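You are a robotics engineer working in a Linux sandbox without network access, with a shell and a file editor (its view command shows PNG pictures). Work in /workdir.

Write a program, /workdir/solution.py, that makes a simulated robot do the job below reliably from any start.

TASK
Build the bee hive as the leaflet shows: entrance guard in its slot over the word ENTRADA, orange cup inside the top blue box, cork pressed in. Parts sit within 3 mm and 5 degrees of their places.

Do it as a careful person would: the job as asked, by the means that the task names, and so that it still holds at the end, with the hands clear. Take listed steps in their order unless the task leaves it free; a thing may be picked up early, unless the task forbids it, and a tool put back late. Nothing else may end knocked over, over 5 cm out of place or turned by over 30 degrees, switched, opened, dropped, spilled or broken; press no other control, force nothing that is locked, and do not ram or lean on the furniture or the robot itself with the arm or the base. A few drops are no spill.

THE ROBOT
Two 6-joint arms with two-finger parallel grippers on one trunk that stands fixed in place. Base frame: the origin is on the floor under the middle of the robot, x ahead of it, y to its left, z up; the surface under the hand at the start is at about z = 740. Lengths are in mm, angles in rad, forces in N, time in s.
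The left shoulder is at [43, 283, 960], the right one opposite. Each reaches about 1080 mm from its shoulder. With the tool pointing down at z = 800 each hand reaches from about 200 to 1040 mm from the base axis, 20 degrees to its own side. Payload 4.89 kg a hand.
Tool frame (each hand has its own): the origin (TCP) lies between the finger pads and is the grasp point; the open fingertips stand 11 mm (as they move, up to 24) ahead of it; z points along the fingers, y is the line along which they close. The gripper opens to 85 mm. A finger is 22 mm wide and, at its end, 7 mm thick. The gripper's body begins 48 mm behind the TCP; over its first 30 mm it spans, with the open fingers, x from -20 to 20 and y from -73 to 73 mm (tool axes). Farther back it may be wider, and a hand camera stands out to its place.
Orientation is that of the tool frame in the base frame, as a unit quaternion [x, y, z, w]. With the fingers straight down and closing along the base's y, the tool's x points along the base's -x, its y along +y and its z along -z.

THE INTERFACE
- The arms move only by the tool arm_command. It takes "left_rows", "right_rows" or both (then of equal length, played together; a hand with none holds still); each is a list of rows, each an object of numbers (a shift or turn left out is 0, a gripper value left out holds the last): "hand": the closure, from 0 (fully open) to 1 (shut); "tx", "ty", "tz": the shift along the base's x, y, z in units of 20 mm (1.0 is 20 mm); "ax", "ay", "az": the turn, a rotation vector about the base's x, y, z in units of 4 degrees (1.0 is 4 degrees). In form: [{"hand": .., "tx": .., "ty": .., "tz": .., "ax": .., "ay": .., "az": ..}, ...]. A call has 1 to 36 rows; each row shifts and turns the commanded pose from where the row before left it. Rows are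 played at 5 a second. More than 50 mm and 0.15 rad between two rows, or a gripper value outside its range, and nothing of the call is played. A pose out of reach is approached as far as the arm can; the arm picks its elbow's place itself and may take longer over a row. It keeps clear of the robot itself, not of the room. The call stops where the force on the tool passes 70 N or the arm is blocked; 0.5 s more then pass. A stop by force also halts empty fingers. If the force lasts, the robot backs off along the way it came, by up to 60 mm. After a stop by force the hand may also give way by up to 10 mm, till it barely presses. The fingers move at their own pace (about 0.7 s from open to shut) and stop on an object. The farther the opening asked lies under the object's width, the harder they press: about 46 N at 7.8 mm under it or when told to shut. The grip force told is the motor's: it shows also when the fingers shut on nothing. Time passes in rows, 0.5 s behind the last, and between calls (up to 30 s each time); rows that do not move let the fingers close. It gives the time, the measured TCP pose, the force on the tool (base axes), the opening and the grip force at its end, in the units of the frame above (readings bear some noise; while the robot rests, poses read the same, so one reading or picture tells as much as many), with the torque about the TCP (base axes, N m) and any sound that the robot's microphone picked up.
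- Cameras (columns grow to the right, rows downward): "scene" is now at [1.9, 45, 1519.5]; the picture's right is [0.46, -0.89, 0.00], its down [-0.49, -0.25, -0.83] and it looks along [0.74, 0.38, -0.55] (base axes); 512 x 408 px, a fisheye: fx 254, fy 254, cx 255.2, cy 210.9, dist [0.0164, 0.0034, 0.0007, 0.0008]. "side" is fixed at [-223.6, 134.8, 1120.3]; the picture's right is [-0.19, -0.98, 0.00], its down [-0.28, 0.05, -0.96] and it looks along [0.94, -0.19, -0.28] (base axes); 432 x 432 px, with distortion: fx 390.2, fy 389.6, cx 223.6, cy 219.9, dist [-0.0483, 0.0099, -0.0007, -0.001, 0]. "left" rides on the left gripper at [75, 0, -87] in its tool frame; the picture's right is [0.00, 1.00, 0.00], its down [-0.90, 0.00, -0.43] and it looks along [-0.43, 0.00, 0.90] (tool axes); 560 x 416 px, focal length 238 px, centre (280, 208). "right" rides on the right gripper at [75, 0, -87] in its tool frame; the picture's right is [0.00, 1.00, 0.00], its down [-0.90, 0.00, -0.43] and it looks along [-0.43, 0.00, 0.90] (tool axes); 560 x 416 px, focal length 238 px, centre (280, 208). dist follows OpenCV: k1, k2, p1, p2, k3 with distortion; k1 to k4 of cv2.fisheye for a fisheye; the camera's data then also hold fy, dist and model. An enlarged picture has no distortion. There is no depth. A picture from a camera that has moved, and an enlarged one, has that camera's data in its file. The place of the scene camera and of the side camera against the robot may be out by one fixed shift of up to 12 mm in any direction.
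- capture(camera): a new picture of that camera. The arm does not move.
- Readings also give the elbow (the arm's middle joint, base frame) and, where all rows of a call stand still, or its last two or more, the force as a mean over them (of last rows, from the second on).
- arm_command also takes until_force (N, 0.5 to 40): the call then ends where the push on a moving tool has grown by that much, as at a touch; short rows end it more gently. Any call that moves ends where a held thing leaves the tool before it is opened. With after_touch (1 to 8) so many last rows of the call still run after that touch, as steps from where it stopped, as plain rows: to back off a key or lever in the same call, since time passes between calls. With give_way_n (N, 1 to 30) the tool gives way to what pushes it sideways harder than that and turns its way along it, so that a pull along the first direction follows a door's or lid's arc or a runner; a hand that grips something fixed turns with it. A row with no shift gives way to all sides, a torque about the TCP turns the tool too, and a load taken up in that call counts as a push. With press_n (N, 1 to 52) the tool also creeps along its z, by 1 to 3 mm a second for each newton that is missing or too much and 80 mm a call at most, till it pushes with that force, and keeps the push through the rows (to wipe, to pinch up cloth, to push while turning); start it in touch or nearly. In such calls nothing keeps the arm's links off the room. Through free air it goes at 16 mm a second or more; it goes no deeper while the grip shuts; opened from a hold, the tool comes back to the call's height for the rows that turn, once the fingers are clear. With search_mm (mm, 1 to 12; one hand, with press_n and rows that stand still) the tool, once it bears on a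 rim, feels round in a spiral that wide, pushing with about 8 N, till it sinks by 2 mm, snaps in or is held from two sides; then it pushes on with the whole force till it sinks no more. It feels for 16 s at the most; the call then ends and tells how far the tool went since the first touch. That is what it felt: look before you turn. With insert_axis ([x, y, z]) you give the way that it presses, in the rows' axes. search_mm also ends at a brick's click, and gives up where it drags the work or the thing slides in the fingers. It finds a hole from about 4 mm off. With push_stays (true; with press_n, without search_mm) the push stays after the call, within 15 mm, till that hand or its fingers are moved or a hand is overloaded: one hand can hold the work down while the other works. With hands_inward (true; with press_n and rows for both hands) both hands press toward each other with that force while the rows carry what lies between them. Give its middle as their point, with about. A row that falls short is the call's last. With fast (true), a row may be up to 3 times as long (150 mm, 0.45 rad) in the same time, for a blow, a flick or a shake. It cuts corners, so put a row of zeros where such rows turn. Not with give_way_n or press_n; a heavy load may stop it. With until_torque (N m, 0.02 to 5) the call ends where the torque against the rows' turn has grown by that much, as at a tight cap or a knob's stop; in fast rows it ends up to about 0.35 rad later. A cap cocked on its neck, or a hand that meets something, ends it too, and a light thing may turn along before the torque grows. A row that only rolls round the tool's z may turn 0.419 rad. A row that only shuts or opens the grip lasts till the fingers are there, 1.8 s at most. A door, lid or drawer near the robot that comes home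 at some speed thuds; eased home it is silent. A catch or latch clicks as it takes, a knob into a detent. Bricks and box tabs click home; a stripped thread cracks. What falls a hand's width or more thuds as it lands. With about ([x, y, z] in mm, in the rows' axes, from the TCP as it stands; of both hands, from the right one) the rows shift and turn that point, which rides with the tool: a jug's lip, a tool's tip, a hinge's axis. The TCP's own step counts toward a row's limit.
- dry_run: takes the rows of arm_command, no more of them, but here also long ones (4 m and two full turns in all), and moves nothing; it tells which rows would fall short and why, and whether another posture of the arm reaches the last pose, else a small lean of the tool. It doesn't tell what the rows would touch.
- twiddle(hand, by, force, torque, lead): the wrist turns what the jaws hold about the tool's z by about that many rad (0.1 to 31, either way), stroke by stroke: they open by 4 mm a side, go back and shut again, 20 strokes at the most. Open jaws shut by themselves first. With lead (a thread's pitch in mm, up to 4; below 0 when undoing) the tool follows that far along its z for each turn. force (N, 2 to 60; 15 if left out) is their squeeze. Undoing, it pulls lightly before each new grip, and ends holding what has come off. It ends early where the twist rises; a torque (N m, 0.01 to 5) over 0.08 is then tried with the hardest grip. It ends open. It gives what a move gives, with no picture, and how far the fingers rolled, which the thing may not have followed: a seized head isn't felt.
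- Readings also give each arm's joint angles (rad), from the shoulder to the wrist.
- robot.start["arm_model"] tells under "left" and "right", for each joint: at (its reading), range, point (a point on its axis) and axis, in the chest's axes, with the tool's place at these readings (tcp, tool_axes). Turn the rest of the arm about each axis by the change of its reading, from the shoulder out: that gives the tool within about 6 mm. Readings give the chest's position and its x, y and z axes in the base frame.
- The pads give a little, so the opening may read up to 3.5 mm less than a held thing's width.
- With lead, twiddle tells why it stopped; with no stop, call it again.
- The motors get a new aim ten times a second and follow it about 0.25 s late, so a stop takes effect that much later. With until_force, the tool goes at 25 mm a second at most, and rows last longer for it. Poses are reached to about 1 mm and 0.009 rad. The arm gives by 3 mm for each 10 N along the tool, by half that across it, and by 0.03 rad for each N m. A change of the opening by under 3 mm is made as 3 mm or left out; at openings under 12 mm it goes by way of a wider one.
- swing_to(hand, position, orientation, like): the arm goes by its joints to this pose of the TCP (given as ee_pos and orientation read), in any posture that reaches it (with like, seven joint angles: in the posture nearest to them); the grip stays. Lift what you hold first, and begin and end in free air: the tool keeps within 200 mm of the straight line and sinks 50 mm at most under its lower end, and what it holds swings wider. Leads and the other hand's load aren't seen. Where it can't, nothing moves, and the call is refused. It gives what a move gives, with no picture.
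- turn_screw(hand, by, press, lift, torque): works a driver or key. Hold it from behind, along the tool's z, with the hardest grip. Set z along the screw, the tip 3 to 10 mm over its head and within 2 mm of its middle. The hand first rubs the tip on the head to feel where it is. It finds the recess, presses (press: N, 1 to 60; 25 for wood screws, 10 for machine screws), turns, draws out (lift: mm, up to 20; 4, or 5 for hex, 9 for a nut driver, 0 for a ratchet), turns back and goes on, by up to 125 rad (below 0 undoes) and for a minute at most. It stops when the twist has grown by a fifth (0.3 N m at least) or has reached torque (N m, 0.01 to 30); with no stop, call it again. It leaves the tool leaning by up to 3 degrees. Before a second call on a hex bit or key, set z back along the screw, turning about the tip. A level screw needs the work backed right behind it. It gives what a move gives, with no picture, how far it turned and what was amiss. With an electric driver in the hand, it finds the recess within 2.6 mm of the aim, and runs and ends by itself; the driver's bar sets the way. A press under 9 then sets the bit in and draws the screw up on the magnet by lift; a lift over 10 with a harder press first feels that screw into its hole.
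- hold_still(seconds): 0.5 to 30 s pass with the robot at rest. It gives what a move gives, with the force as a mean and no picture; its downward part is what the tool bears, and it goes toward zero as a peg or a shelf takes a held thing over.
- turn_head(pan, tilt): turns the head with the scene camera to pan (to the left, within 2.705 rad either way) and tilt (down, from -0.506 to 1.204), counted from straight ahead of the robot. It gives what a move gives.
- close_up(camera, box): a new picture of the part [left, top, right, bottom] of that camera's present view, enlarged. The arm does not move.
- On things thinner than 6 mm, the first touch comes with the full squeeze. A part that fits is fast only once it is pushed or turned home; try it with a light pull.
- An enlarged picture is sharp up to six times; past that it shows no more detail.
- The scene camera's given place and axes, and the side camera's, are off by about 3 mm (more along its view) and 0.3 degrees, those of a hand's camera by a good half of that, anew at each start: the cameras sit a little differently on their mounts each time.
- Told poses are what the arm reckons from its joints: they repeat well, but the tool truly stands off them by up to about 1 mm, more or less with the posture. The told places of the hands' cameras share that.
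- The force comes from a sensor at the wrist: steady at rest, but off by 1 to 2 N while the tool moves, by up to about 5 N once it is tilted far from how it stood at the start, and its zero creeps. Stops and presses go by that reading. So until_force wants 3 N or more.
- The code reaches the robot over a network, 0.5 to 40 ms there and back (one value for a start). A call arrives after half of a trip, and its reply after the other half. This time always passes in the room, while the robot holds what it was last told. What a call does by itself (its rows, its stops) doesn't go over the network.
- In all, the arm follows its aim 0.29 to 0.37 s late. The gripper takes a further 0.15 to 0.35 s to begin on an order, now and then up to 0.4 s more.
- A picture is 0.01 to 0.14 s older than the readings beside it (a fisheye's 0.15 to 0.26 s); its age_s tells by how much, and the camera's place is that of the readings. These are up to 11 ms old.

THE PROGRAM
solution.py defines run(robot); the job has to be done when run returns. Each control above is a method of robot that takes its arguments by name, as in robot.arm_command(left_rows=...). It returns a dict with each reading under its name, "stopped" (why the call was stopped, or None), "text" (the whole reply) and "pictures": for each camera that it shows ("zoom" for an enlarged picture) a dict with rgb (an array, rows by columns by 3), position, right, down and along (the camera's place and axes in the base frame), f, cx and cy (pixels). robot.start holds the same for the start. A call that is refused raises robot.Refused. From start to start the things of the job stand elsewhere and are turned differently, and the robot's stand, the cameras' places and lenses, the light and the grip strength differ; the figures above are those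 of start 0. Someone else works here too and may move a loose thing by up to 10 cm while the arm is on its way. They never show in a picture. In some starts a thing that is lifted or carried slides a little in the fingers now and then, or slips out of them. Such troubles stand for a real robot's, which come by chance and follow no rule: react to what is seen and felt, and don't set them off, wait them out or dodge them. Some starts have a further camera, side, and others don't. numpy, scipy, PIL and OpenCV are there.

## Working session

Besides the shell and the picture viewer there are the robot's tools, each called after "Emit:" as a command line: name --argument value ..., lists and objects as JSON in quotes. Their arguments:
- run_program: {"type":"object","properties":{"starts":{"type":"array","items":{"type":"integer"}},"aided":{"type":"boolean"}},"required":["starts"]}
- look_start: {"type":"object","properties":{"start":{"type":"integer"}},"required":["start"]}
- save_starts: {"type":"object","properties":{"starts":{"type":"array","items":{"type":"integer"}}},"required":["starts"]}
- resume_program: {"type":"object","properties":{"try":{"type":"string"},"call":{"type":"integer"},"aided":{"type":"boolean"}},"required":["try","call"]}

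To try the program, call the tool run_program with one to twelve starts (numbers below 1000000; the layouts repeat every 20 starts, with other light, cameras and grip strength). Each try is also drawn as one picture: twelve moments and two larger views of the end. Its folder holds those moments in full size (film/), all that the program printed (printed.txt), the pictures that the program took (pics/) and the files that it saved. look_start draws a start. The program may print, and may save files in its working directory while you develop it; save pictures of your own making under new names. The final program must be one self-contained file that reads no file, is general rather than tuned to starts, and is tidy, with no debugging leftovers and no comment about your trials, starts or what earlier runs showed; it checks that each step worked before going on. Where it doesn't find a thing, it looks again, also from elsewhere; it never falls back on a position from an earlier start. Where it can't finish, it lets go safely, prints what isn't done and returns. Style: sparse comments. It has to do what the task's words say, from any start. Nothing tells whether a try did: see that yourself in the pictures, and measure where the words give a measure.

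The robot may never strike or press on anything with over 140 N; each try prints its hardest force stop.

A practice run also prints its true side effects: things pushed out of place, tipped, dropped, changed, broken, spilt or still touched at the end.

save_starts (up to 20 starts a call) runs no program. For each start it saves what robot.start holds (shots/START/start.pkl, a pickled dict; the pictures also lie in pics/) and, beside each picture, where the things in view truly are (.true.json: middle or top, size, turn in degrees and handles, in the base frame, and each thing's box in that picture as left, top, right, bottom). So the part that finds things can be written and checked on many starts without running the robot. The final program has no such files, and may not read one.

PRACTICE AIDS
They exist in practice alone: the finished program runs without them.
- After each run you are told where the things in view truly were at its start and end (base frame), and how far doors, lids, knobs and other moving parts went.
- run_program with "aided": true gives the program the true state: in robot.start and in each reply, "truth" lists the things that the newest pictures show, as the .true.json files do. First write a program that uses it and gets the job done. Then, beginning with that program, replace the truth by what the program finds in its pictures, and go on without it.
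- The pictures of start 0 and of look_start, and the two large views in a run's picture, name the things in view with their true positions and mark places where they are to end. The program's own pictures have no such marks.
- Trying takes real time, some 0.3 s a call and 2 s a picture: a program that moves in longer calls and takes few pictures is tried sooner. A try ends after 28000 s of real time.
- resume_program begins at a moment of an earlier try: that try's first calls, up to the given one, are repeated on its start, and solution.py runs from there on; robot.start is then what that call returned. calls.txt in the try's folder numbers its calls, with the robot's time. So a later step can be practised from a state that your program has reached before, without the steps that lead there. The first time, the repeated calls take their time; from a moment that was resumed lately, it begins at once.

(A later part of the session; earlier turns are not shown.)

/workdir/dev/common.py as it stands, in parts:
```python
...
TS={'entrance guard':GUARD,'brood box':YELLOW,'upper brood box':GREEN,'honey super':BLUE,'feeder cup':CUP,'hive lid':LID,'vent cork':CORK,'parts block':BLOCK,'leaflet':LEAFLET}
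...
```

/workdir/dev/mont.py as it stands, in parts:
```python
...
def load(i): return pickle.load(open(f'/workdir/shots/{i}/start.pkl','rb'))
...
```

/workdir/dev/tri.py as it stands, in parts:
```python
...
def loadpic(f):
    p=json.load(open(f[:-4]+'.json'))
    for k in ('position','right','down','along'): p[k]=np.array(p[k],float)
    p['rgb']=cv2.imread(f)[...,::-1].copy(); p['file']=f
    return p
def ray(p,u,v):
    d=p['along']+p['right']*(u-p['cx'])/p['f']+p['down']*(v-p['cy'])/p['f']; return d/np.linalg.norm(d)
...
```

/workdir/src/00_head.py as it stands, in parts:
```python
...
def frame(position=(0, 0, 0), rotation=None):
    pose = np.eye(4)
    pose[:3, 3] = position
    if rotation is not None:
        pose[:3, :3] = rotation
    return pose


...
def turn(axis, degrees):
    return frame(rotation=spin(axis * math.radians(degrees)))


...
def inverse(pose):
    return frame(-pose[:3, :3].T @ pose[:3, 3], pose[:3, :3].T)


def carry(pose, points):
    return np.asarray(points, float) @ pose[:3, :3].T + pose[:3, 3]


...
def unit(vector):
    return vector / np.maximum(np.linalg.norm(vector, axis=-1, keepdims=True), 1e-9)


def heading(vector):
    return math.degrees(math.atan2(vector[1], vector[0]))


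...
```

```bash
cd /workdir && cat src/20_vision.py src/40_arm.py dev/common.py dev/t4.py dev/tri.py dev/g.py solution.py
```

```text
# ---------------------------------------------------------------- vision

# Colours against the table's: log red/green and log green/blue, their spread, and
# the span of log brightness.
TINTS = {
    BASE: ((-0.03, 0.11), 0.06, (0.0, 9)),
    YELLOW: ((-0.03, 0.70), 0.17, (-9, 9)),
    GREEN: ((-0.72, 0.0), 0.20, (-9, 9)),
    BLUE: ((-0.60, -0.60), 0.20, (-9, 9)),
    LID: ((0.46, -0.19), 0.14, (-9, 9)),
    CUP: ((0.24, 0.33), 0.13, (-9, 9)),
    CORK: ((-0.02, 0.12), 0.05, (-0.7, 9)),
    GUARD: ((-0.23, -0.22), 0.09, (-0.2, 9)),
    BLOCK: ((0.0, -0.07), 0.08, (-9, -0.25)),
    LEAFLET: ((-0.23, -0.22), 0.10, (0.0, 9)),
}


def log_colours(rgb):
    level = np.log(cv2.GaussianBlur(rgb.astype(np.float32), (0, 0), 0.9) + 6)
    return np.dstack([level[..., 0] - level[..., 1], level[..., 1] - level[..., 2], level[..., 1]])


def table_colour(rgb):
    """The commonest brown of a picture."""
    colours = log_colours(rgb).reshape(-1, 3)
    counts, a, b = np.histogram2d(*colours[colours[:, 2] > 3.8, :2].T, [42, 55], [[0.16, 0.58], [0.15, 0.70]])
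    i, j = np.unravel_index(cv2.GaussianBlur(counts, (0, 0), 2).argmax(), counts.shape)
    return np.array([a[i], b[j]]) + 0.005


def sample(image, pixels):
    pixels = np.asarray(pixels, np.float32)
    return cv2.remap(image, pixels[..., 0], pixels[..., 1], cv2.INTER_LINEAR, borderMode=cv2.BORDER_REPLICATE)


class View:
    """One picture with its camera; spheres are the robot's own pieces that may be in the way."""

    def __init__(self, picture, brown, correction=LEVEL, spheres=np.zeros((0, 4))):
        axes = Rotation.from_matrix(np.c_[picture["right"], picture["down"], picture["along"]]).as_matrix()
        self.pose = frame(picture["position"], axes) @ correction
        self.f, self.centre = picture["f"], np.array([picture["cx"], picture["cy"]]) - 0.5
        self.spheres = spheres
        self.size = np.array([560, 416])
        if "rgb" in picture:
            self.size = np.array(picture["rgb"].shape[1::-1])
            self.image = cv2.GaussianBlur(picture["rgb"].astype(np.float32), (0, 0), 0.7)
            self.colours = log_colours(picture["rgb"]) - np.float32([*brown, 0])
            table = np.linalg.norm(self.colours[..., :2], axis=2) < 0.04
            self.colours[..., 2] -= np.median(self.colours[table, 2]) if table.mean() > 0.02 else 4.7

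    @property
    def eye(self):
        return self.pose[:3, 3]

    def project(self, points):
        local = (np.asarray(points, float) - self.eye) @ self.pose[:3, :3]
        return self.f * local[..., :2] / np.maximum(local[..., 2:], 1.0) + self.centre

    def scale(self, point):
        """Pixels to the mm at a point."""
        return self.f / max((point - self.eye) @ self.pose[:3, 2], 1.0)

    def in_frame(self, points, border=3):
        pixels = self.project(points)
        return (pixels > border).all(-1) & (pixels < self.size - 1 - border).all(-1)

    def shows(self, points, others):
        """Which points lie in the picture, not behind other things or the robot."""
        shown = self.in_frame(points) & ~others.hide(points, self.eye, -0.05)
        if len(self.spheres):
            rays, centres = points - self.eye, self.spheres[:, :3] - self.eye
            depth = unit(rays) @ centres.T
            miss = (centres ** 2).sum(1) - depth ** 2
            ahead = (depth > 0) & (depth < np.linalg.norm(rays, axis=1)[:, None])
            shown &= ~(ahead & (miss < (self.spheres[:, 3] + 0.4) ** 2)).any(1)
        return shown

    def edges(self, shape, pose, others):
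        """Model edge points in sight: place, pixel, normal in the picture, tag; and the share in sight."""
        eye = carry(inverse(pose), self.eye)
        points, tangents, tags = shape.outline(eye)
        facing = ~own_solids(shape).hide(points, eye)
        points, tangents, tags = carry(pose, points[facing]), tangents[facing] @ pose[:3, :3].T, tags[facing]
        keep = self.shows(points, others)
        points, pixels = points[keep], self.project(points[keep])
        normals = unit(self.project(points + 0.1 * tangents[keep]) - pixels)[:, ::-1] * [1, -1]
        return points, pixels, normals, tags[keep], float(keep.mean())

    def likeness(self, shape, colours):
        """From 0 to 1: how much colours look like the shape's; shade deepens a paint."""
        tint, spread, (dark, bright) = TINTS[shape]
        tint = np.float32(tint)
        depth = np.clip(colours[..., :2] @ tint / (tint @ tint), 1, 1 if shape in (GUARD, LEAFLET, BLOCK) else 2)
        miss = ((colours[..., :2] - depth[..., None] * tint) ** 2).sum(-1) / (spread * depth) ** 2
        light = np.clip(np.minimum(colours[..., 2] - dark, bright - colours[..., 2]) / 0.15 + 0.5, 0, 1)
        return np.exp(-miss / 2) * light

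    def profiles(self, pixels, normals, reach):
        """Colours across edges at half-pixel steps, averaged along them."""
        steps = np.arange(-reach - 1, reach + 1.01, 0.5)
        across = pixels[:, None] + steps[:, None] * normals[:, None]
        along = (normals[:, ::-1] * [1, -1])[:, None]
        return steps, sum(sample(self.image, across + k * along) for k in (-1.5, -0.5, 0.5, 1.5)) / 4

    def steps_near(self, pixels, normals, reach):
        """Offsets and weights of the strongest colour steps across each edge point."""
        steps, profile = self.profiles(pixels, normals, reach)
        slope = np.linalg.norm(profile[:, 2:] - profile[:, :-2], axis=2)
        a, b, c = slope[:, :-2], slope[:, 1:-1], slope[:, 2:]
        offsets = steps[2:-2] + 0.25 * (a - c) / np.minimum(a - 2 * b + c, -1e-6)
        weights = np.where((b >= a) & (b > c), np.clip((b - 2.0) / 4, 0, 1) * b ** 0.3 / 2, 0)
        best = np.argsort(-weights, axis=1)[:, :4]
        return np.take_along_axis(offsets, best, 1), np.take_along_axis(weights, best, 1)


def own_solids(shape, cache={}):
    if shape not in cache:
        cache[shape] = Solids([(shape, LEVEL)])
    return cache[shape]


class Fit:
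    """A pose and how well a picture bears it out."""

    def __init__(self, view, shape, pose, others):
        self.shape, self.pose = shape, pose
        points, pixels, normals, tags, self.in_sight = view.edges(shape, pose, others)
        self.edge = self.colour = self.evidence = 0.0
        self.matches = None
        if len(points) < 8:
            self.in_sight = 0.0
            return
        tolerance = max(1.0, 0.35 * view.scale(pose[:3, 3]))
        offsets, weights = view.steps_near(pixels, normals, 2 * tolerance + 1)
        support = np.minimum(weights * 1.5, 1) * np.exp(-(offsets / tolerance) ** 4 / 2)
        hit = support.max(1)
        offset = offsets[np.arange(len(hit)), support.argmax(1)]
        sure = (hit > 0.5) & (tags != "seam") & (tags != "weak")
        self.matches = points[sure], pixels[sure] + normals[sure] * offset[sure, None], normals[sure]
        seam = tags == "seam"
        if seam.any():
            steps, profile = view.profiles(pixels[seam], normals[seam], 2 + tolerance)
            shade = np.log(profile.sum(2) + 10)
            dip = np.minimum(shade[:, 0], shade[:, -1]) - shade[:, np.abs(steps) <= tolerance].min(1)
            hit[seam] = np.clip(dip / 0.05, 0, 1)
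        weight = np.where(tags == "weak", 0.4, 1.0)
        self.edge = float(np.average(hit, weights=np.where(seam, 1e-6, weight)))
        self.evidence = float(((hit - 0.5) * weight).sum())
        skin = carry(pose, shape.skin[~own_solids(shape).hide(shape.skin, carry(inverse(pose), view.eye))])
        skin = skin[view.shows(skin, others)]
        if len(skin):
            self.colour = float(view.likeness(shape, sample(view.colours, view.project(skin)[None])).mean())

    @property
    def good(self):
        return self.in_sight > 0.25 and self.edge > 0.55 and self.colour > 0.3

    @property
    def merit(self):
        return self.evidence * min(1.0, 0.4 + self.colour) if self.good else self.edge + self.colour - 100


def refine(view, shape, pose, others, slack, reach, axes=np.eye(3)):
    """Pulls a pose onto the picture's edges within reach mm.

    slack is how far it may be off in mm and degrees along and about the three axes.
    """
    prior = np.diag(1 / np.r_[slack[:3], np.radians(slack[3:])] ** 2)
    total = np.zeros(6)
    scale = view.scale(carry(pose, shape.middle))
    finest = max(0.8, 0.25 * scale)
    widths = np.maximum(np.array([0.55, 0.3, 0.12, 0]) * min(reach * scale, 60), finest)
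    for width, next_width in zip(widths, [*widths[1:], finest]):
        points, pixels, normals, tags, _ = view.edges(shape, pose, others)
        if len(points) < 8:
            break
        middle = carry(pose, shape.middle)
        offsets, weights = view.steps_near(pixels, normals, 2 * width + 1)
        weights *= np.select([tags == "seam", tags == "weak"], [0, 0.4], 1)[:, None]
        local = (points - view.eye) @ view.pose[:3, :3]
        pull = np.c_[normals, -(normals * local[:, :2]).sum(1) / local[:, 2]] * view.f / local[:, 2:]
        pull = pull @ view.pose[:3, :3].T
        jacobian = np.c_[pull @ axes, np.cross(points - middle, pull) @ axes]
        step = np.zeros(6)
        for sigma in np.geomspace(width, next_width, 5):
            trust = weights * np.exp(-((offsets - (jacobian @ step)[:, None]) / sigma) ** 2 / 2)
            mass = trust.sum(1) + 1e-9
            weighted = jacobian.T * mass / (mass + 0.25) / (sigma ** 2 + finest ** 2)
            step = np.linalg.solve(weighted @ jacobian + prior,
                                   weighted @ ((trust * offsets).sum(1) / mass) - prior @ total)
        total += step
        pose = frame(middle + axes @ step[:3], spin(axes @ step[3:])) @ frame(-middle) @ pose
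    return Fit(view, shape, pose, others)


def flat_slack(rise=0.5):
    return np.array([15, 15, rise, 0.1, 0.1, 15])


def best_reading(view, fit, others):
    """Of the turns of a part that look nearly the same, the one that the picture speaks for."""
    fits = [fit] + [Fit(view, fit.shape, fit.pose @ other, others) for other in fit.shape.lookalikes[1:]]
    return max(fits, key=lambda f: f.merit)


def match_near(view, shape, spot, others, span, rests=None, rise=0.5):
    """Searches all turns and ways of resting within span mm of a spot on a level surface."""
    cell = np.clip(shape.radius / 32, 1.0, 9.0)
    middle = spot + shape.middle
    zoom = min(1.0, 1 / (cell * view.scale(middle)))
    pitch = max(1, round(1.5 * cell * zoom * view.scale(middle)))
    far = math.ceil(span * view.scale(middle) * zoom / pitch)
    half = int(1.7 * shape.radius * view.scale(middle) * zoom) + far * pitch + 4
    corner = view.project(middle) - half / zoom
    grid = np.dstack(np.meshgrid(*[np.arange(2 * half + 1)] * 2)) / zoom + corner
    blur = max(0.3, 0.45 / zoom)
    chip = sample(cv2.GaussianBlur(view.image, (0, 0), blur), grid)
    tint = sample(cv2.GaussianBlur(view.likeness(shape, view.colours), (0, 0), blur), grid)
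    gx, gy = (cv2.Sobel(chip, cv2.CV_32F, *order) / 8 for order in ((1, 0), (0, 1)))
    strength = np.sqrt((gx * gx + gy * gy).sum(2))
    response = []
    for a in np.arange(12) * np.pi / 12:
        across = np.linalg.norm(gx * math.cos(a) + gy * math.sin(a), axis=2)
        across = np.float32((across / (strength + 1e-3)) ** 4 * across / (across + 9))
        response.append(cv2.GaussianBlur(cv2.dilate(across, np.ones((pitch + 1 - pitch % 2,) * 2)), (0, 0), 0.7))
    response = np.array(response)
    shifts = np.array(list(itertools.product(range(-far, far + 1), repeat=2))) * pitch

    def cells(pixels):
        index = np.clip(np.rint((pixels - corner) * zoom).astype(int)[:, None] + shifts, 0, 2 * half)
        return index[..., 1], index[..., 0]

    found, nothing = [], Solids([])
    for rest in shape.rests if rests is None else rests:
        if shape.round:
            yaws = [0] if abs(rest[2, 2]) > 0.9 else range(0, 360, 15)
        else:
            yaws = np.arange(0, 360 // (len(shape.twins) * len(shape.lookalikes)), 12 if shape is GUARD else 4.5)
        for yaw in np.add.outer(yaws, [0, 90, 180, 270] if shape is BASE else [0]).ravel():
            pose = frame(spot) @ turn(Z, yaw) @ rest
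            _, pixels, normals, tags, _ = view.edges(shape, pose, nothing)
            if len(pixels) < 8:
                continue
            use = (tags != "seam") & (tags != "rail")
            bins = np.rint(np.arctan2(normals[use, 1], normals[use, 0]) * 12 / np.pi).astype(int) % 12
            skin = shape.skin[~own_solids(shape).hide(shape.skin, carry(inverse(pose), view.eye))]
            score = response[(bins[:, None], *cells(pixels[use]))].mean(0)
            score *= 0.3 + tint[cells(view.project(carry(pose, skin)))].mean(0)
            found.append((score.max(), pose, shifts[score.argmax()] / zoom))
    fits = []
    for _, pose, shift in sorted(found, key=lambda f: -f[0])[:12 if shape is GUARD else 5]:
        centre = carry(pose, shape.middle)
        ray = view.pose[:3, :3] @ np.r_[(view.project(centre) + shift - view.centre) / view.f, 1]
        pose = shifted(pose, view.eye + ray * (centre - view.eye)[2] / ray[2] - centre)
        reach = max(2.5 * cell, 3 / view.scale(middle))
        fits.append(best_reading(view, refine(view, shape, pose, others, flat_slack(rise), reach), others))
    return max(fits, key=lambda f: f.merit, default=None)


def search(view, shape, others, level, centre, span, rise=0.5, count=1):
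    """Looks for a shape on a level surface within span mm of centre; gives the fits, best first."""
    cell = max(3.0, shape.radius / 12)
    offsets = np.arange(-span, span + 1, cell)
    points = np.dstack([*np.meshgrid(centre[0] + offsets, centre[1] + offsets),
                        np.full((len(offsets),) * 2, level + 0.6 * min(shape.height, 60))])
    tint = sample(view.likeness(shape, view.colours), view.project(points)) * view.in_frame(points, 0)
    busy = np.flatnonzero(tint > 0.05)
    for chunk in np.array_split(busy, len(busy) // 3000 + 1):
        tint.flat[chunk[others.hide(points.reshape(-1, 3)[chunk], view.eye, 3.0)]] = 0
    sigma = 0.5 * shape.radius / cell
    blob = cv2.GaussianBlur(tint, (0, 0), sigma)
    if shape.radius < 40:
        blob -= cv2.GaussianBlur(tint, (0, 0), 2.5 * sigma)
    window = np.ones((2 * round(1.5 * sigma) + 1,) * 2)
    peaks = np.argwhere((blob >= cv2.dilate(blob, window)) & (blob > max(0.05, 0.25 * blob.max())))
    fits = []
    for i, j in sorted(peaks, key=lambda p: -blob[tuple(p)])[:count + 4]:
        spot = np.r_[points[i, j, :2], level]
        fit = match_near(view, shape, spot, others, 0.5 * shape.radius + 8, rise=rise)
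        if fit and fit.good:
            fits.append(fit)
    fits.sort(key=lambda f: -f.merit)
    return [f for k, f in enumerate(fits)
            if all(np.linalg.norm(f.pose[:3, 3] - g.pose[:3, 3]) > shape.radius for g in fits[:k])]


# ---------------------------------------------------------------- kinematics

class Arm:
    """Closed-form kinematics of one arm, elbow up, in its own six angles."""

    def __init__(self, start, hand):
        model = start["arm_model"][hand]
        point, axis = np.array(model["point"]), np.array(model["axis"])
        self.root = point[0] + start["chest position"]
        across = unit(axis[1])
        flat = point - np.outer(point @ across, across)
        self.upper, self.fore = np.linalg.norm(flat[3] - flat[1]), np.linalg.norm(flat[4] - flat[3])
        self.offset = (point[6] - point[0]) @ across
        self.fore_offset = (point[4] - point[0]) @ across
        self.wrist = abs((point[6] - point[5]) @ axis[5])
        self.tool = abs((np.array(model["tcp"]) - point[5]) @ axis[6])
        self.roll_limit = model["range"][6][1] - 0.07

    def solve(self, pose):
        """Angles for a tool pose and the reach to spare in mm (below 0: out of reach)."""
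        along = pose[:3, 2]
        centre = pose[:3, 3] - self.tool * along - self.root
        swing = math.atan2(centre[1], centre[0]) - math.asin(self.offset / max(math.hypot(*centre[:2]), 250))
        out = np.array([math.cos(swing), math.sin(swing), 0])
        across = np.array([-out[1], out[0], 0])
        pitch = math.atan2(along @ out, -along[2])
        link = out * math.cos(pitch) + Z * math.sin(pitch)
        r, h = (centre - self.wrist * link) @ out, (centre - self.wrist * link)[2]
        span = math.hypot(r, h)
        bend = math.acos(np.clip((span ** 2 - self.upper ** 2 - self.fore ** 2) / (2 * self.upper * self.fore), -1, 1))
        rise = math.atan2(h, r) + math.atan2(self.fore * math.sin(bend), self.upper + self.fore * math.cos(bend))
        lean = math.asin(np.clip(along @ across, -1, 1))
        roll = math.atan2(pose[:3, 1] @ link, -pose[:3, 0] @ link)
        spare = min(self.upper + self.fore - span, span - 240, 500 * (self.roll_limit - abs(roll)),
                    500 * (1.15 - abs(lean)), 500 * (1.35 - abs(pitch)))
        return np.array([swing, rise, bend, pitch, lean, roll]), spare

    def place(self, angles):
        """Tool pose, and the arm's links as spheres (x, y, z, radius)."""
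        swing, rise, bend, pitch, lean, roll = angles
        out = np.array([math.cos(swing), math.sin(swing), 0])
        across = np.array([-out[1], out[0], 0])

        def ray(angle):
            return out * math.cos(angle) + Z * math.sin(angle)

        elbow = self.root + self.upper * ray(rise) + self.fore_offset * across
        first = elbow + self.fore * ray(rise - bend)
        second = first + (self.offset - self.fore_offset) * across
        link = ray(pitch)
        along = ray(pitch - math.pi / 2) * math.cos(lean) + across * math.sin(lean)
        x = -link * math.cos(roll) - np.cross(along, link) * math.sin(roll)
        third = second + self.wrist * link
        pose = frame(third + self.tool * along, np.c_[x, np.cross(along, x), along])
        beyond = unit(first - second)
        links = np.vstack([np.linspace(elbow, first, 8), np.linspace(first + 20 * beyond, second, 4),
                           np.linspace(second - 20 * link, third, 4)])
        return pose, np.c_[links, np.full(len(links), 48.0)]

import sys,glob,pickle,json,time
sys.path.insert(0,'/workdir/dev')
for _f in sorted(glob.glob('/workdir/src/[0-9]*.py')): exec(compile(open(_f).read(),_f,'exec'))
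from tri import loadpic
from mont import grid,save
TS={'entrance guard':GUARD,'brood box':YELLOW,'upper brood box':GREEN,'honey super':BLUE,'feeder cup':CUP,'hive lid':LID,'vent cork':CORK,'parts block':BLOCK,'leaflet':LEAFLET}
def true_pose(t):
    s=TS[t['name']]; c=np.array(t['centre']); R=turn(Z,t['yaw'])
    if s is GUARD: return frame(c)@R@turn(X,t['tilt'])@frame((0,8,-22))
    if s is YELLOW: return frame(c)@R@frame((0,4,-26))
    return frame(c)@R@turn(X,t['tilt'])@frame(-s.middle)
def draw(view,fits,others=None):
    im=np.clip(view.image,0,255).astype(np.uint8).copy()
    for f in fits:
        s,P=(f.shape,f.pose) if hasattr(f,'pose') else f
        _,px,_,_,_=view.edges(s,P,others or Solids([]))
        for u in px: cv2.circle(im,tuple(int(a*8) for a in u),7,(0,255,255),-1,cv2.LINE_AA,3)
    return im
exec(open('/workdir/dev/common.py').read())
ims=[]
for d in sorted(glob.glob('runs/008_*'))[:int(sys.argv[1])]:
    tr=[t for t in pickle.load(open(d+'/truth.pkl','rb')) if t['name'] in TS]
    pics=[loadpic(f) for f in sorted(glob.glob(d+'/pics/*zoom.png'))]
    brown=table_colour(pics[1]['rgb']); print(d)
    for p in pics[1:2]+pics[:1]:
        v=View(p,brown); placed=[]; o=[]
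        for s in (YELLOW,GREEN,BLUE,LID,LEAFLET,BASE,BLOCK,CUP,GUARD,CORK):
            t0=time.time(); fits=search(v,s,Solids(placed),740,[750,0],600,rise=5,count=2 if s is BLUE else 1); dt=time.time()-t0
            for k,f in enumerate(fits):
                c=[true_pose(t) for t in tr if TS[t['name']] is s]
                e=min(((np.linalg.norm(carry(f.pose,s.middle)-carry(P,s.middle)),min(difference(f.pose@w,P)[1] for w in s.twins)) for P in c),default=(-1,-1))
                o.append(f'{s.name[:5]}{"+"*k} {e[0]:.0f}mm {e[1]:.0f}d e{f.edge:.2f} c{f.colour:.2f} m{f.merit:.0f} {dt:.1f}s')
                if k<(2 if s is BLUE else 1): placed.append((s,f.pose))
        print('   ',' | '.join(o)); ims.append(draw(v,placed))
save('view/a.png',grid(ims[:12],4))
import sys,json,glob,cv2,numpy as np
sys.path.insert(0,'/workdir/dev')
from mont import grid
def loadpic(f):
    p=json.load(open(f[:-4]+'.json'))
    for k in ('position','right','down','along'): p[k]=np.array(p[k],float)
    p['rgb']=cv2.imread(f)[...,::-1].copy(); p['file']=f
    return p
def ray(p,u,v):
    d=p['along']+p['right']*(u-p['cx'])/p['f']+p['down']*(v-p['cy'])/p['f']; return d/np.linalg.norm(d)
def tri(obs):
    A=np.zeros((3,3));b=np.zeros(3)
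    for p,u,v in obs:
        d=ray(p,u,v);M=np.eye(3)-np.outer(d,d);A+=M;b+=M@p['position']
    return np.linalg.solve(A,b)
if __name__=='__main__':
    P=lambda n:loadpic(f'runs/005_start11/pics/{n:03d}_zoom.png')
    def o(n,x,y,c,r): return (P(n),559-(x/0.9-560*c),415-(y/0.9-416*r))
    print(json.load(open('runs/005_start11/pics/002_zoom.json')))
    for name,obs in dict(
      rim_back_left=[o(2,162,72,0,0),o(4,673,108,1,0),o(7,1088,188,2,0)],
      rim_back_right=[o(2,375,72,0,0),o(4,870,108,1,0),o(7,1219,84,2,0)],
      rim_front_left=[o(2,144,280,0,0),o(4,641,252,1,0),o(7,1304,283,2,0)],
      rim_front_right=[o(2,401,280,0,0),o(4,913,251,1,0),o(7,1396,134,2,0)],
      in_back_left=[o(2,190,97,0,0),o(4,697,123,1,0),o(7,1133,182,2,0)],
      board_front_left=[o(2,143,359,0,0),o(4,632,331,1,0),o(7,1381,331,2,0)],
      board_front_right=[o(2,403,359,0,0),o(4,927,330,1,0),o(7,1453,168,2,0)],
      board_bot=[o(4,637,358,1,0),o(7,1374,357,2,0)],
      screwL=[o(2,141,187,0,0),o(4,644,205,1,0),o(7,1175,286,2,0)],
      tab1=[o(2,123,209,0,0),o(7,1178,312,2,0)],
      tab2=[o(2,127,172,0,0),o(7,1145,293,2,0)],
      E=[o(2,185,343,0,0),o(4,681,315,1,0)],E2=[o(2,186,318,0,0),o(4,684,293,1,0)],A=[o(2,361,343,0,0),o(4,878,315,1,0)],
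      ).items(): print(name,tri(obs).round(1))
    P=lambda n:loadpic(f'runs/004_start11/pics/{n:03d}_zoom.png')
    def o(n,x,y,c,r): return (P(n),559-(x-560*c),415-(y-416*r))
    for name,obs in dict(
      railTL=[o(33,193,988,0,2),o(35,772,1060,1,2),o(37,1304,1048,2,2)],
      railTLin=[o(33,245,996,0,2),o(35,809,1038,1,2),o(37,1358,1044,2,2)],
      railTLwall=[o(33,202,968,0,2),o(35,746,1041,1,2),o(37,1301,1013,2,2)],
      railTR=[o(33,425,1037,0,2),o(35,935,937,1,2),o(37,1542,1029,2,2)],
      railBL=[o(33,193,1075,0,2),o(35,778,1138,1,2)],
      hole=[o(33,312,1015,0,2),o(35,831,1002,1,2)],
      topcorner=[o(33,34,885,0,2),o(35,583,1098,1,2)],
      botcorner=[o(33,52,1023,0,2),o(35,624,1220,1,2)],
      g_top_front_far=[o(13,345,53,0,0),o(16,906,67,1,0),o(27,976,549,1,1)],
      g_top_back_far=[o(13,328,44,0,0),o(16,889,61,1,0),o(27,969,528,1,1)],
      g_top_front_near=[o(13,321,274,0,0),o(16,882,308,1,0),o(27,747,636,1,1)],
      g_top_back_near=[o(13,303,267,0,0),o(16,863,303,1,0),o(27,742,611,1,1)],
      ).items(): print(name,tri(obs).round(1))
import sys,glob,cv2,numpy as np
sys.path.insert(0,'/workdir/dev')
from mont import grid
# usage: g.py out cols scale files...
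out,cols,sc=sys.argv[1],int(sys.argv[2]),float(sys.argv[3])
ims=[]
for f in sys.argv[4:]:
    im=cv2.imread(f)
    if out.endswith("_r"): im=im[::-1,::-1].copy()
    if sc!=1: im=cv2.resize(im,None,fx=sc,fy=sc,interpolation=cv2.INTER_AREA if sc<1 else cv2.INTER_CUBIC)
    p=f.split('/'); cv2.putText(im,p[1][:3]+'/'+p[-1][:-4] if len(p)>2 else p[-1],(3,13),0,0.45,(0,255,255),1); ims.append(im)
cv2.imwrite('/workdir/view/'+out+'.png',grid(ims,cols))
import numpy as np, cv2, pickle
from scipy.spatial.transform import Rotation as Rot
DOWN=np.diag([-1.,1.,-1.])
CAMP=np.array([75.,0,-87]); CAMA=np.array([-0.4303,0,0.9027])
def Rz(a): return Rot.from_euler('z',a,degrees=True).as_matrix()
def Ry(a): return Rot.from_euler('y',a,degrees=True).as_matrix()
def Rx(a): return Rot.from_euler('x',a,degrees=True).as_matrix()
def proj(p,X):
    d=np.asarray(X,float)-p['position']; z=d@p['along']
    return np.stack([p['f']*(d@p['right'])/z+p['cx'],p['f']*(d@p['down'])/z+p['cy']],-1)
class B:
    def __init__(s,robot): s.r=robot; s.last=robot.start; s.n=0
    def pose(s,h): return np.array(s.last[h+'_ee_pos']),Rot.from_quat(s.last[h+'_orientation']).as_matrix()
    def cmd(s,h,rows,**k):
        s.last=s.r.arm_command(**{h+'_rows':rows},**k)
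        if s.last['stopped']: print('STOP',s.last['stopped'])
        return s.last
    def go(s,h,p,R=None,hand=None,step=45,**k):
        p0,R0=s.pose(h)
        if R is None: R=R0
        d=np.asarray(p,float)-p0; w=Rot.from_matrix(R@R0.T).as_rotvec()
        n=int(max(1,np.ceil(np.linalg.norm(d)/step),np.ceil(np.linalg.norm(w)/0.14)))
        row=dict(zip(('tx','ty','tz'),(d/n/20).tolist())); row.update(zip(('ax','ay','az'),(np.degrees(w)/n/4).tolist()))
        if hand is not None: row['hand']=hand
        r=s.cmd(h,[row]*n,**k)
        e=np.linalg.norm(s.pose(h)[0]-p)
        if e>3: print('off by',e,r['text'][:300])
        return r
    def campose(s,target,dist,az,el):
        # camera looks at target from direction (az: heading of view, el: depression)
        R=Rz(az)@Ry(-(64.51-el))@DOWN
        c=np.asarray(target,float)-dist*(R@CAMA)
        return c-R@CAMP,R
    def cam(s,h):
        p,R=s.pose(h)
        return dict(position=p+R@CAMP,right=R@[0,1,0],down=R@[-0.9027,0,-0.4303],along=R@CAMA,f=237.7,cx=280,cy=208)
    def zoom(s,h,X,half):
        c=s.cam(h); u=proj(c,X); d=(np.asarray(X,float)-c['position'])@c['along']
        r=half*c['f']/d
        box=[int(max(0,u[0]-r)),int(max(0,u[1]-r)),int(min(560,u[0]+r)),int(min(416,u[1]+r))]
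        return s.r.close_up(camera=h,box=box)['pictures']['zoom']
def run(robot):
    b=B(robot)
    T=robot.start['truth']
    b.go('left',[420,470,1090],DOWN); b.go('right',[420,-470,1090],DOWN)
    tr={}
    for pan in (0.42,0,-0.42):
        robot.turn_head(pan=pan,tilt=0.82)
        r=robot.close_up(camera='scene',box=[171,126,341,296])
        for t in r['truth']: tr[(t['name'],tuple(t['centre']))]=t
    tr=list(tr.values()); pickle.dump(tr,open('truth.pkl','wb'))
    for name in ('entrance guard','vent cork'):
        for t in tr:
            if t['name']==name:
                c=np.array(t['centre']); h='left' if c[1]>-60 else 'right'
                az=np.degrees(np.arctan2(c[1]-(286 if h=='left' else -286),c[0]))
                p,R=b.campose(c,330,az,55)
                b.go(h,p,R); robot.capture(camera=h)
                b.go(h,[420,470 if h=='left' else -470,1090],DOWN)
```

```bash
cd /workdir && ls view runs runs/008_start20 runs/008_start20/pics shots/0 shots/0/pics && python3 -c "
import json,glob
for f in sorted(glob.glob('shots/11/**/*.true.json',recursive=True))[:1]:
    print(f); print(open(f).read()[:5000])
"; cat dev/mont.py
```

```text
runs:
002_start11
003_start11
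004_start11
005_start11
006_start11
007_start11
008_start20
008_start21
008_start22
008_start23
008_start24
008_start25
008_start26
008_start27
008_start28
008_start29

runs/008_start20:
calls.txt
film
film.png
pics
printed.txt
solution.py
truth.pkl

runs/008_start20/pics:
000_left.json
000_left.png
000_right.json
000_right.png
000_scene.json
000_scene.png
000_side.json
000_side.png
005_zoom.json
005_zoom.png
007_zoom.json
007_zoom.png
009_zoom.json
009_zoom.png
011_left.json
011_left.png
015_right.json
015_right.png

shots/0:
pics
start.pkl

shots/0/pics:
000_left.json
000_left.png
000_left.true.json
000_right.json
000_right.png
000_right.true.json
000_scene.json
000_scene.png
000_scene.true.json
000_side.json
000_side.png
000_side.true.json

view:
a.png
a_r.png
b.png
b_r.png
scene0.png
scene10.png
shots/11/pics/000_left.true.json
{"time_s": 0.0, "things": [{"name": "entrance guard", "centre": [841.0, 47.0, 753.0], "size": [40.0, 20.0, 44.0], "yaw": -6.0, "tilt": 38, "foot_top_z": [730.0, 777.0], "box": [233, 280, 250, 306]}, {"name": "brood box", "centre": [843.0, 162.0, 766.0], "size": [124.0, 132.0, 52.0], "yaw": 5.0, "tilt": 0, "foot_top_z": [740.0, 792.0], "box": [261, 264, 329, 329]}, {"name": "upper brood box", "centre": [820.0, -124.0, 766.0], "size": [124.0, 124.0, 52.0], "yaw": -146.0, "tilt": 0, "foot_top_z": [740.0, 792.0], "box": [98, 247, 199, 309]}, {"name": "honey super", "centre": [644.0, 202.0, 761.0], "size": [124.0, 124.0, 42.0], "yaw": -92.0, "tilt": 0, "foot_top_z": [740.0, 782.0], "box": [282, 168, 367, 245]}, {"name": "honey super", "centre": [618.0, -123.0, 761.0], "size": [124.0, 124.0, 42.0], "yaw": -132.0, "tilt": 0, "foot_top_z": [740.0, 782.0], "box": [64, 138, 180, 244]}, {"name": "feeder cup", "centre": [632.0, 381.0, 753.0], "size": [36.0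, 36.0, 26.0], "yaw": -35.0, "tilt": 0, "foot_top_z": [740.0, 766.0], "box": [411, 187, 441, 212]}, {"name": "hive lid", "centre": [667.0, -310.0, 760.0], "size": [128.0, 128.0, 40.0], "yaw": -87.0, "tilt": 0, "foot_top_z": [740.0, 780.0], "box": [0, 180, 84, 252]}, {"name": "vent cork", "centre": [583.0, 67.0, 754.0], "size": [24.0, 24.0, 28.0], "yaw": -97.0, "tilt": 0, "foot_top_z": [740.0, 768.0], "box": [231, 164, 247, 181]}, {"name": "feeder bottle", "centre": [780.0, -595.0, 822.0], "size": [56.0, 56.0, 164.0], "yaw": 180.0, "tilt": 0, "foot_top_z": [740.0, 904.0]}, {"name": "parts block", "centre": [785.0, 305.0, 748.0], "size": [70.0, 110.0, 17.0], "yaw": -90.0, "tilt": 0, "foot_top_z": [740.0, 757.0], "box": [344, 243, 390, 292]}, {"name": "perch ring", "centre": [655.0, -730.0, 747.0], "size": [177.0, 177.0, 16.0], "yaw": -90.0, "tilt": 0, "foot_top_z": [739.0, 755.0]}]}
import sys,pickle,numpy as np,cv2
def load(i): return pickle.load(open(f'/workdir/shots/{i}/start.pkl','rb'))
def grid(ims,cols):
    h=max(i.shape[0] for i in ims); w=max(i.shape[1] for i in ims)
    rows=(len(ims)+cols-1)//cols
    out=np.zeros((rows*h,cols*w,3),np.uint8)
    for k,im in enumerate(ims):
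        r,c=divmod(k,cols); out[r*h:r*h+im.shape[0],c*w:c*w+im.shape[1]]=im
    return out
def save(p,im): cv2.imwrite(p,im[...,::-1])
if __name__=='__main__':
    for a in (0,10):
        ims=[]
        for i in range(a,a+10):
            im=load(i)['pictures']['scene']['rgb'].copy()
            cv2.putText(im,str(i),(10,30),0,1,(255,255,0),2); ims.append(im)
        save(f'/workdir/view/scene{a}.png',grid(ims,4))
```

View /workdir/view/a.png

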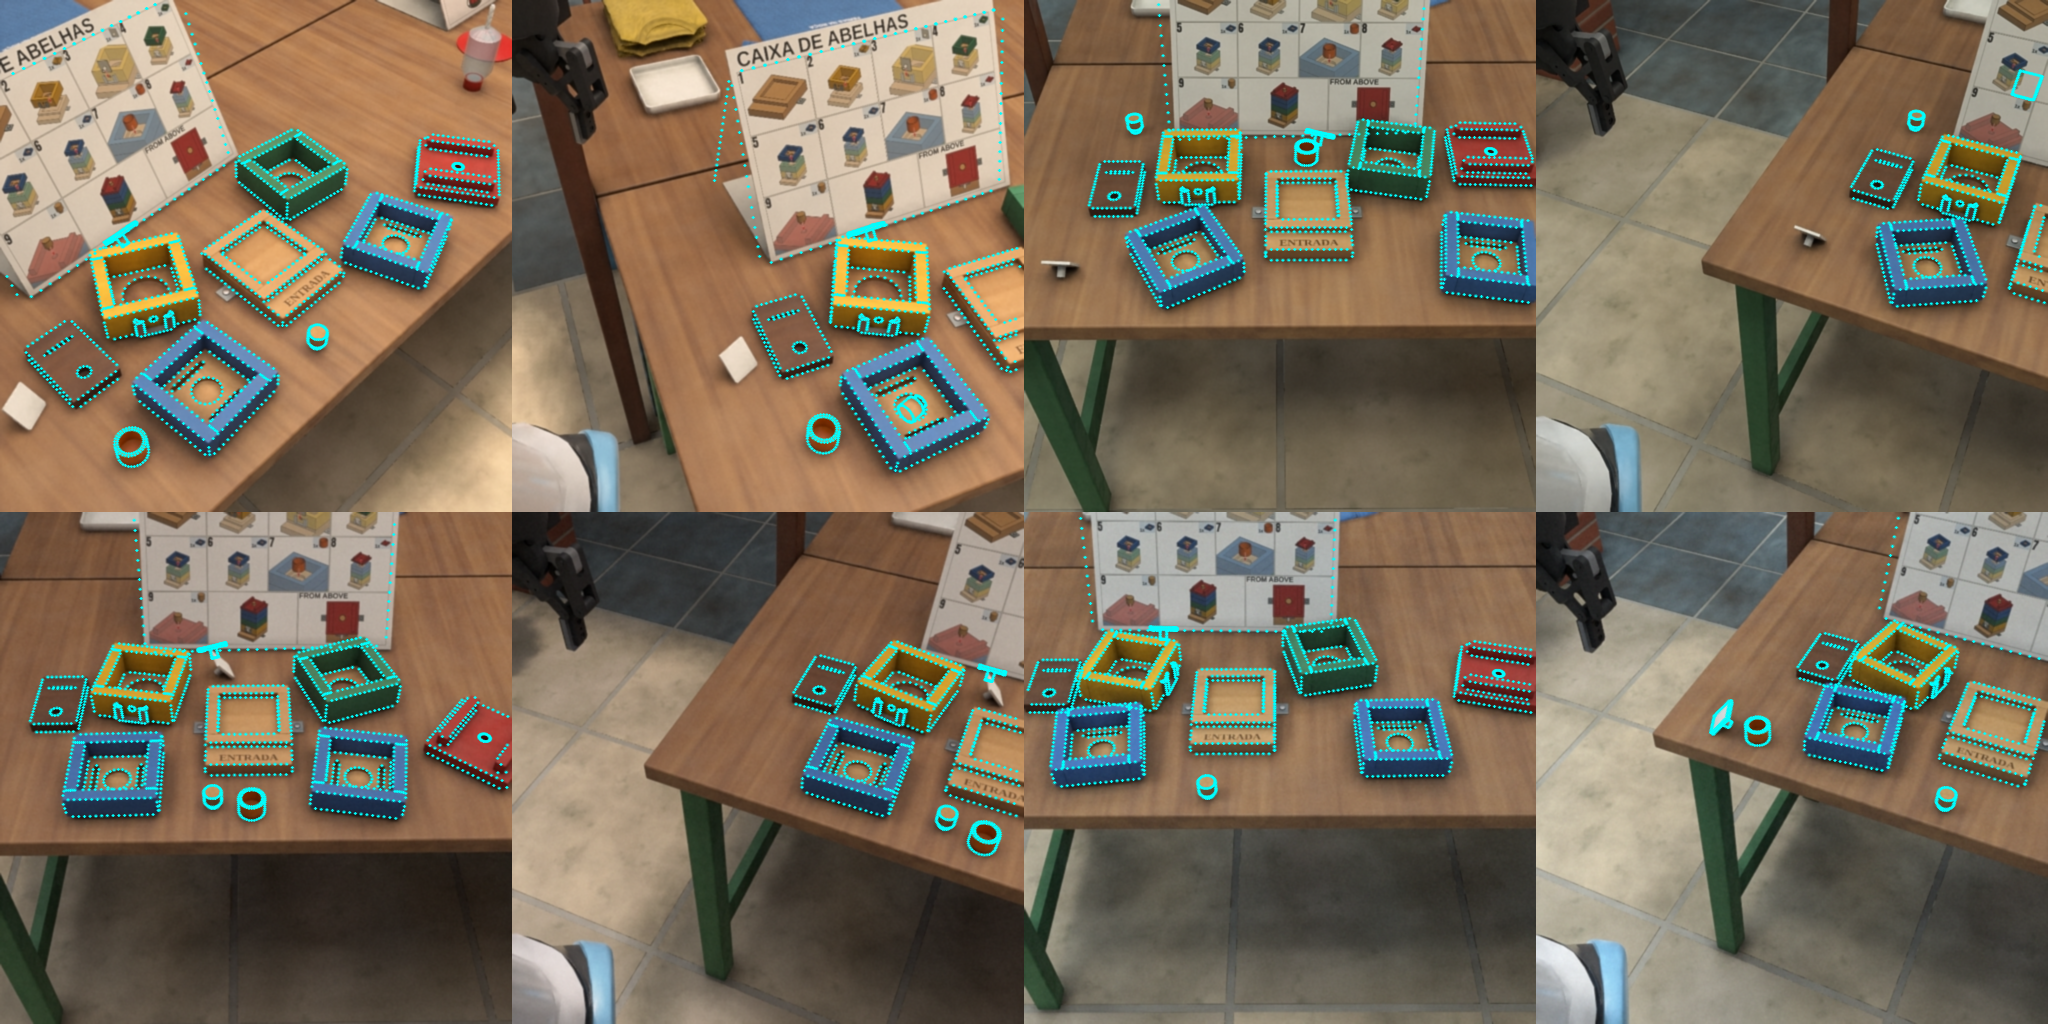

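```bash
cd /workdir && cat > /tmp/a.py <<'E'
exec(open('/workdir/dev/common.py').read())
from tri import ray
tr=pickle.load(open('runs/008_start20/truth.pkl','rb'))
for t in tr:
    if t['name'] in('leaflet','feeder bottle') or t['name'] not in TS: print(t)
t=[t for t in tr if t['name']=='leaflet'][0]
P=frame(np.r_[t['centre'][:2],740])@turn(Z,t['yaw'])
p=loadpic('runs/008_start20/pics/005_zoom.png')
for n,(u,v),z in (('bl',(771-512,261),740),('br',(1009-512,185),740),('tl',(725-512,49),1005),('tr',(1003-512,-20),1005),('flap',(724-512,183),740)):
    d=ray(p,u,v); X_=p['position']+d*(z-p['position'][2])/d[2]; print(n,carry(inverse(P),X_).round())
E
python3 /tmp/a.py; python3 dev/g.py a 3 1.3 runs/008_start20/pics/005_zoom.png runs/008_start20/pics/009_zoom.png runs/008_start20/pics/000_side.png runs/008_start20/pics/011_left.png  runs/008_start23/pics/011_left.png runs/008_start21/pics/000_side.png
```

```text
Traceback (most recent call last):
  File "/tmp/a.py", line 6, in <module>
    t=[t for t in tr if t['name']=='leaflet'][0]
      ~~~~~~~~~~~~~~~~~~~~~~~~~~~~~~~~~~~~~~~^^^
IndexError: list index out of range
```

View /workdir/view/a.png

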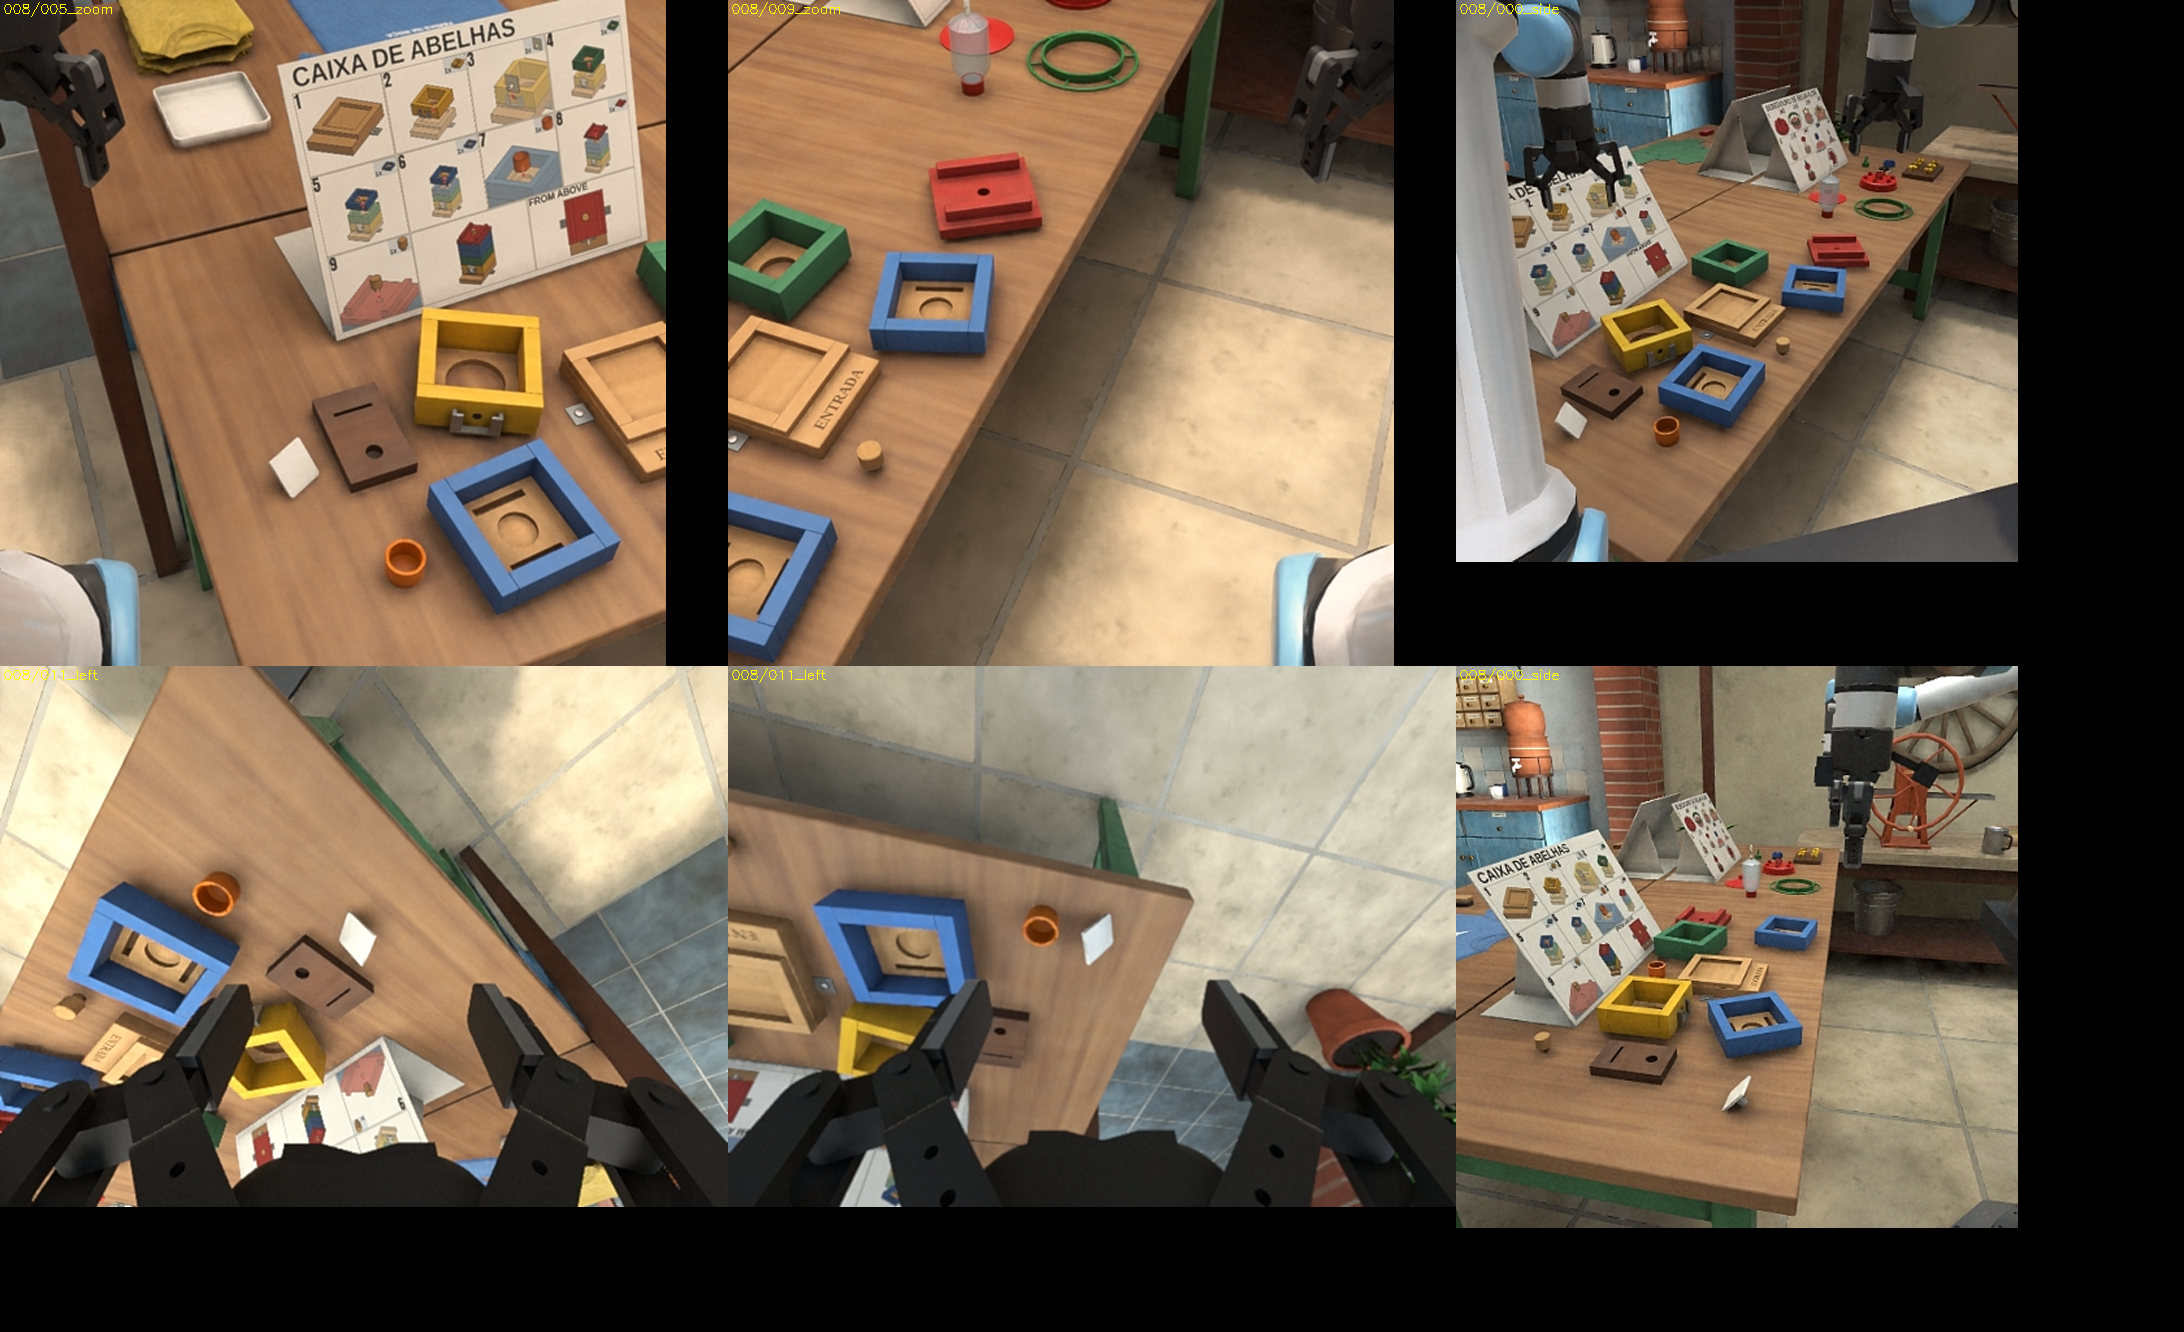

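```bash
cd /workdir && cat > /tmp/a.py <<'E'
exec(open('/workdir/dev/common.py').read())
from tri import ray
p=loadpic('runs/008_start20/pics/005_zoom.png')
Q={}
for n,(u,v),z in (('bl',(771-512,261),740),('br',(1009-512,185),740),('tl',(725-512,49),1005),('flap',(724-512,183),740)):
    d=ray(p,u,v); Q[n]=p['position']+d*(z-p['position'][2])/d[2]
x=unit(Q['br']-Q['bl']); P=frame((Q['br']+Q['bl'])/2,np.c_[x,np.cross(Z,x),Z])
for n in Q: print(n,carry(inverse(P),Q[n]).round())
print(P[:3,3],heading(x))
import re
for i in range(20):
    for f in glob.glob(f'shots/{i}/pics/*.true.json'):
        for t in json.load(open(f))['things']:
            if 'leaf' in t['name'] or t['name'] not in TS: print(i,f[-15:],t['name'],t['centre'],t['size'],t['yaw']) if i in (0,1) else 0
E
python3 /tmp/a.py; cat runs/008_start20/printed.txt | head; cat runs/008_start20/calls.txt | head -20
```

```text
bl [-209.    0.    0.]
br [209.   0.   0.]
tl [-213.  145.  265.]
flap [-210.  187.    0.]
[787.05776912 172.28050173 740.        ] -42.420349241969575
0 _side.true.json leaflet [847.0, 249.0, 873.0] [420.0, 193.0, 265.0] -42.0
0 scene.true.json leaflet [847.0, 249.0, 873.0] [420.0, 193.0, 265.0] -42.0
0 right.true.json leaflet [847.0, 249.0, 873.0] [420.0, 193.0, 265.0] -42.0
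0 _left.true.json leaflet [847.0, 249.0, 873.0] [420.0, 193.0, 265.0] -42.0
1 2.3 s arm_command
2 4.6 s arm_command
3 5.6 s turn_head
4 5.6 s close_up
5 6.9 s turn_head
6 6.9 s close_up
7 8.2 s turn_head
8 8.2 s close_up
9 10.1 s arm_command
10 10.1 s capture
11 12.0 s arm_command
12 14.5 s arm_command
13 14.5 s capture
14 16.9 s arm_command
```

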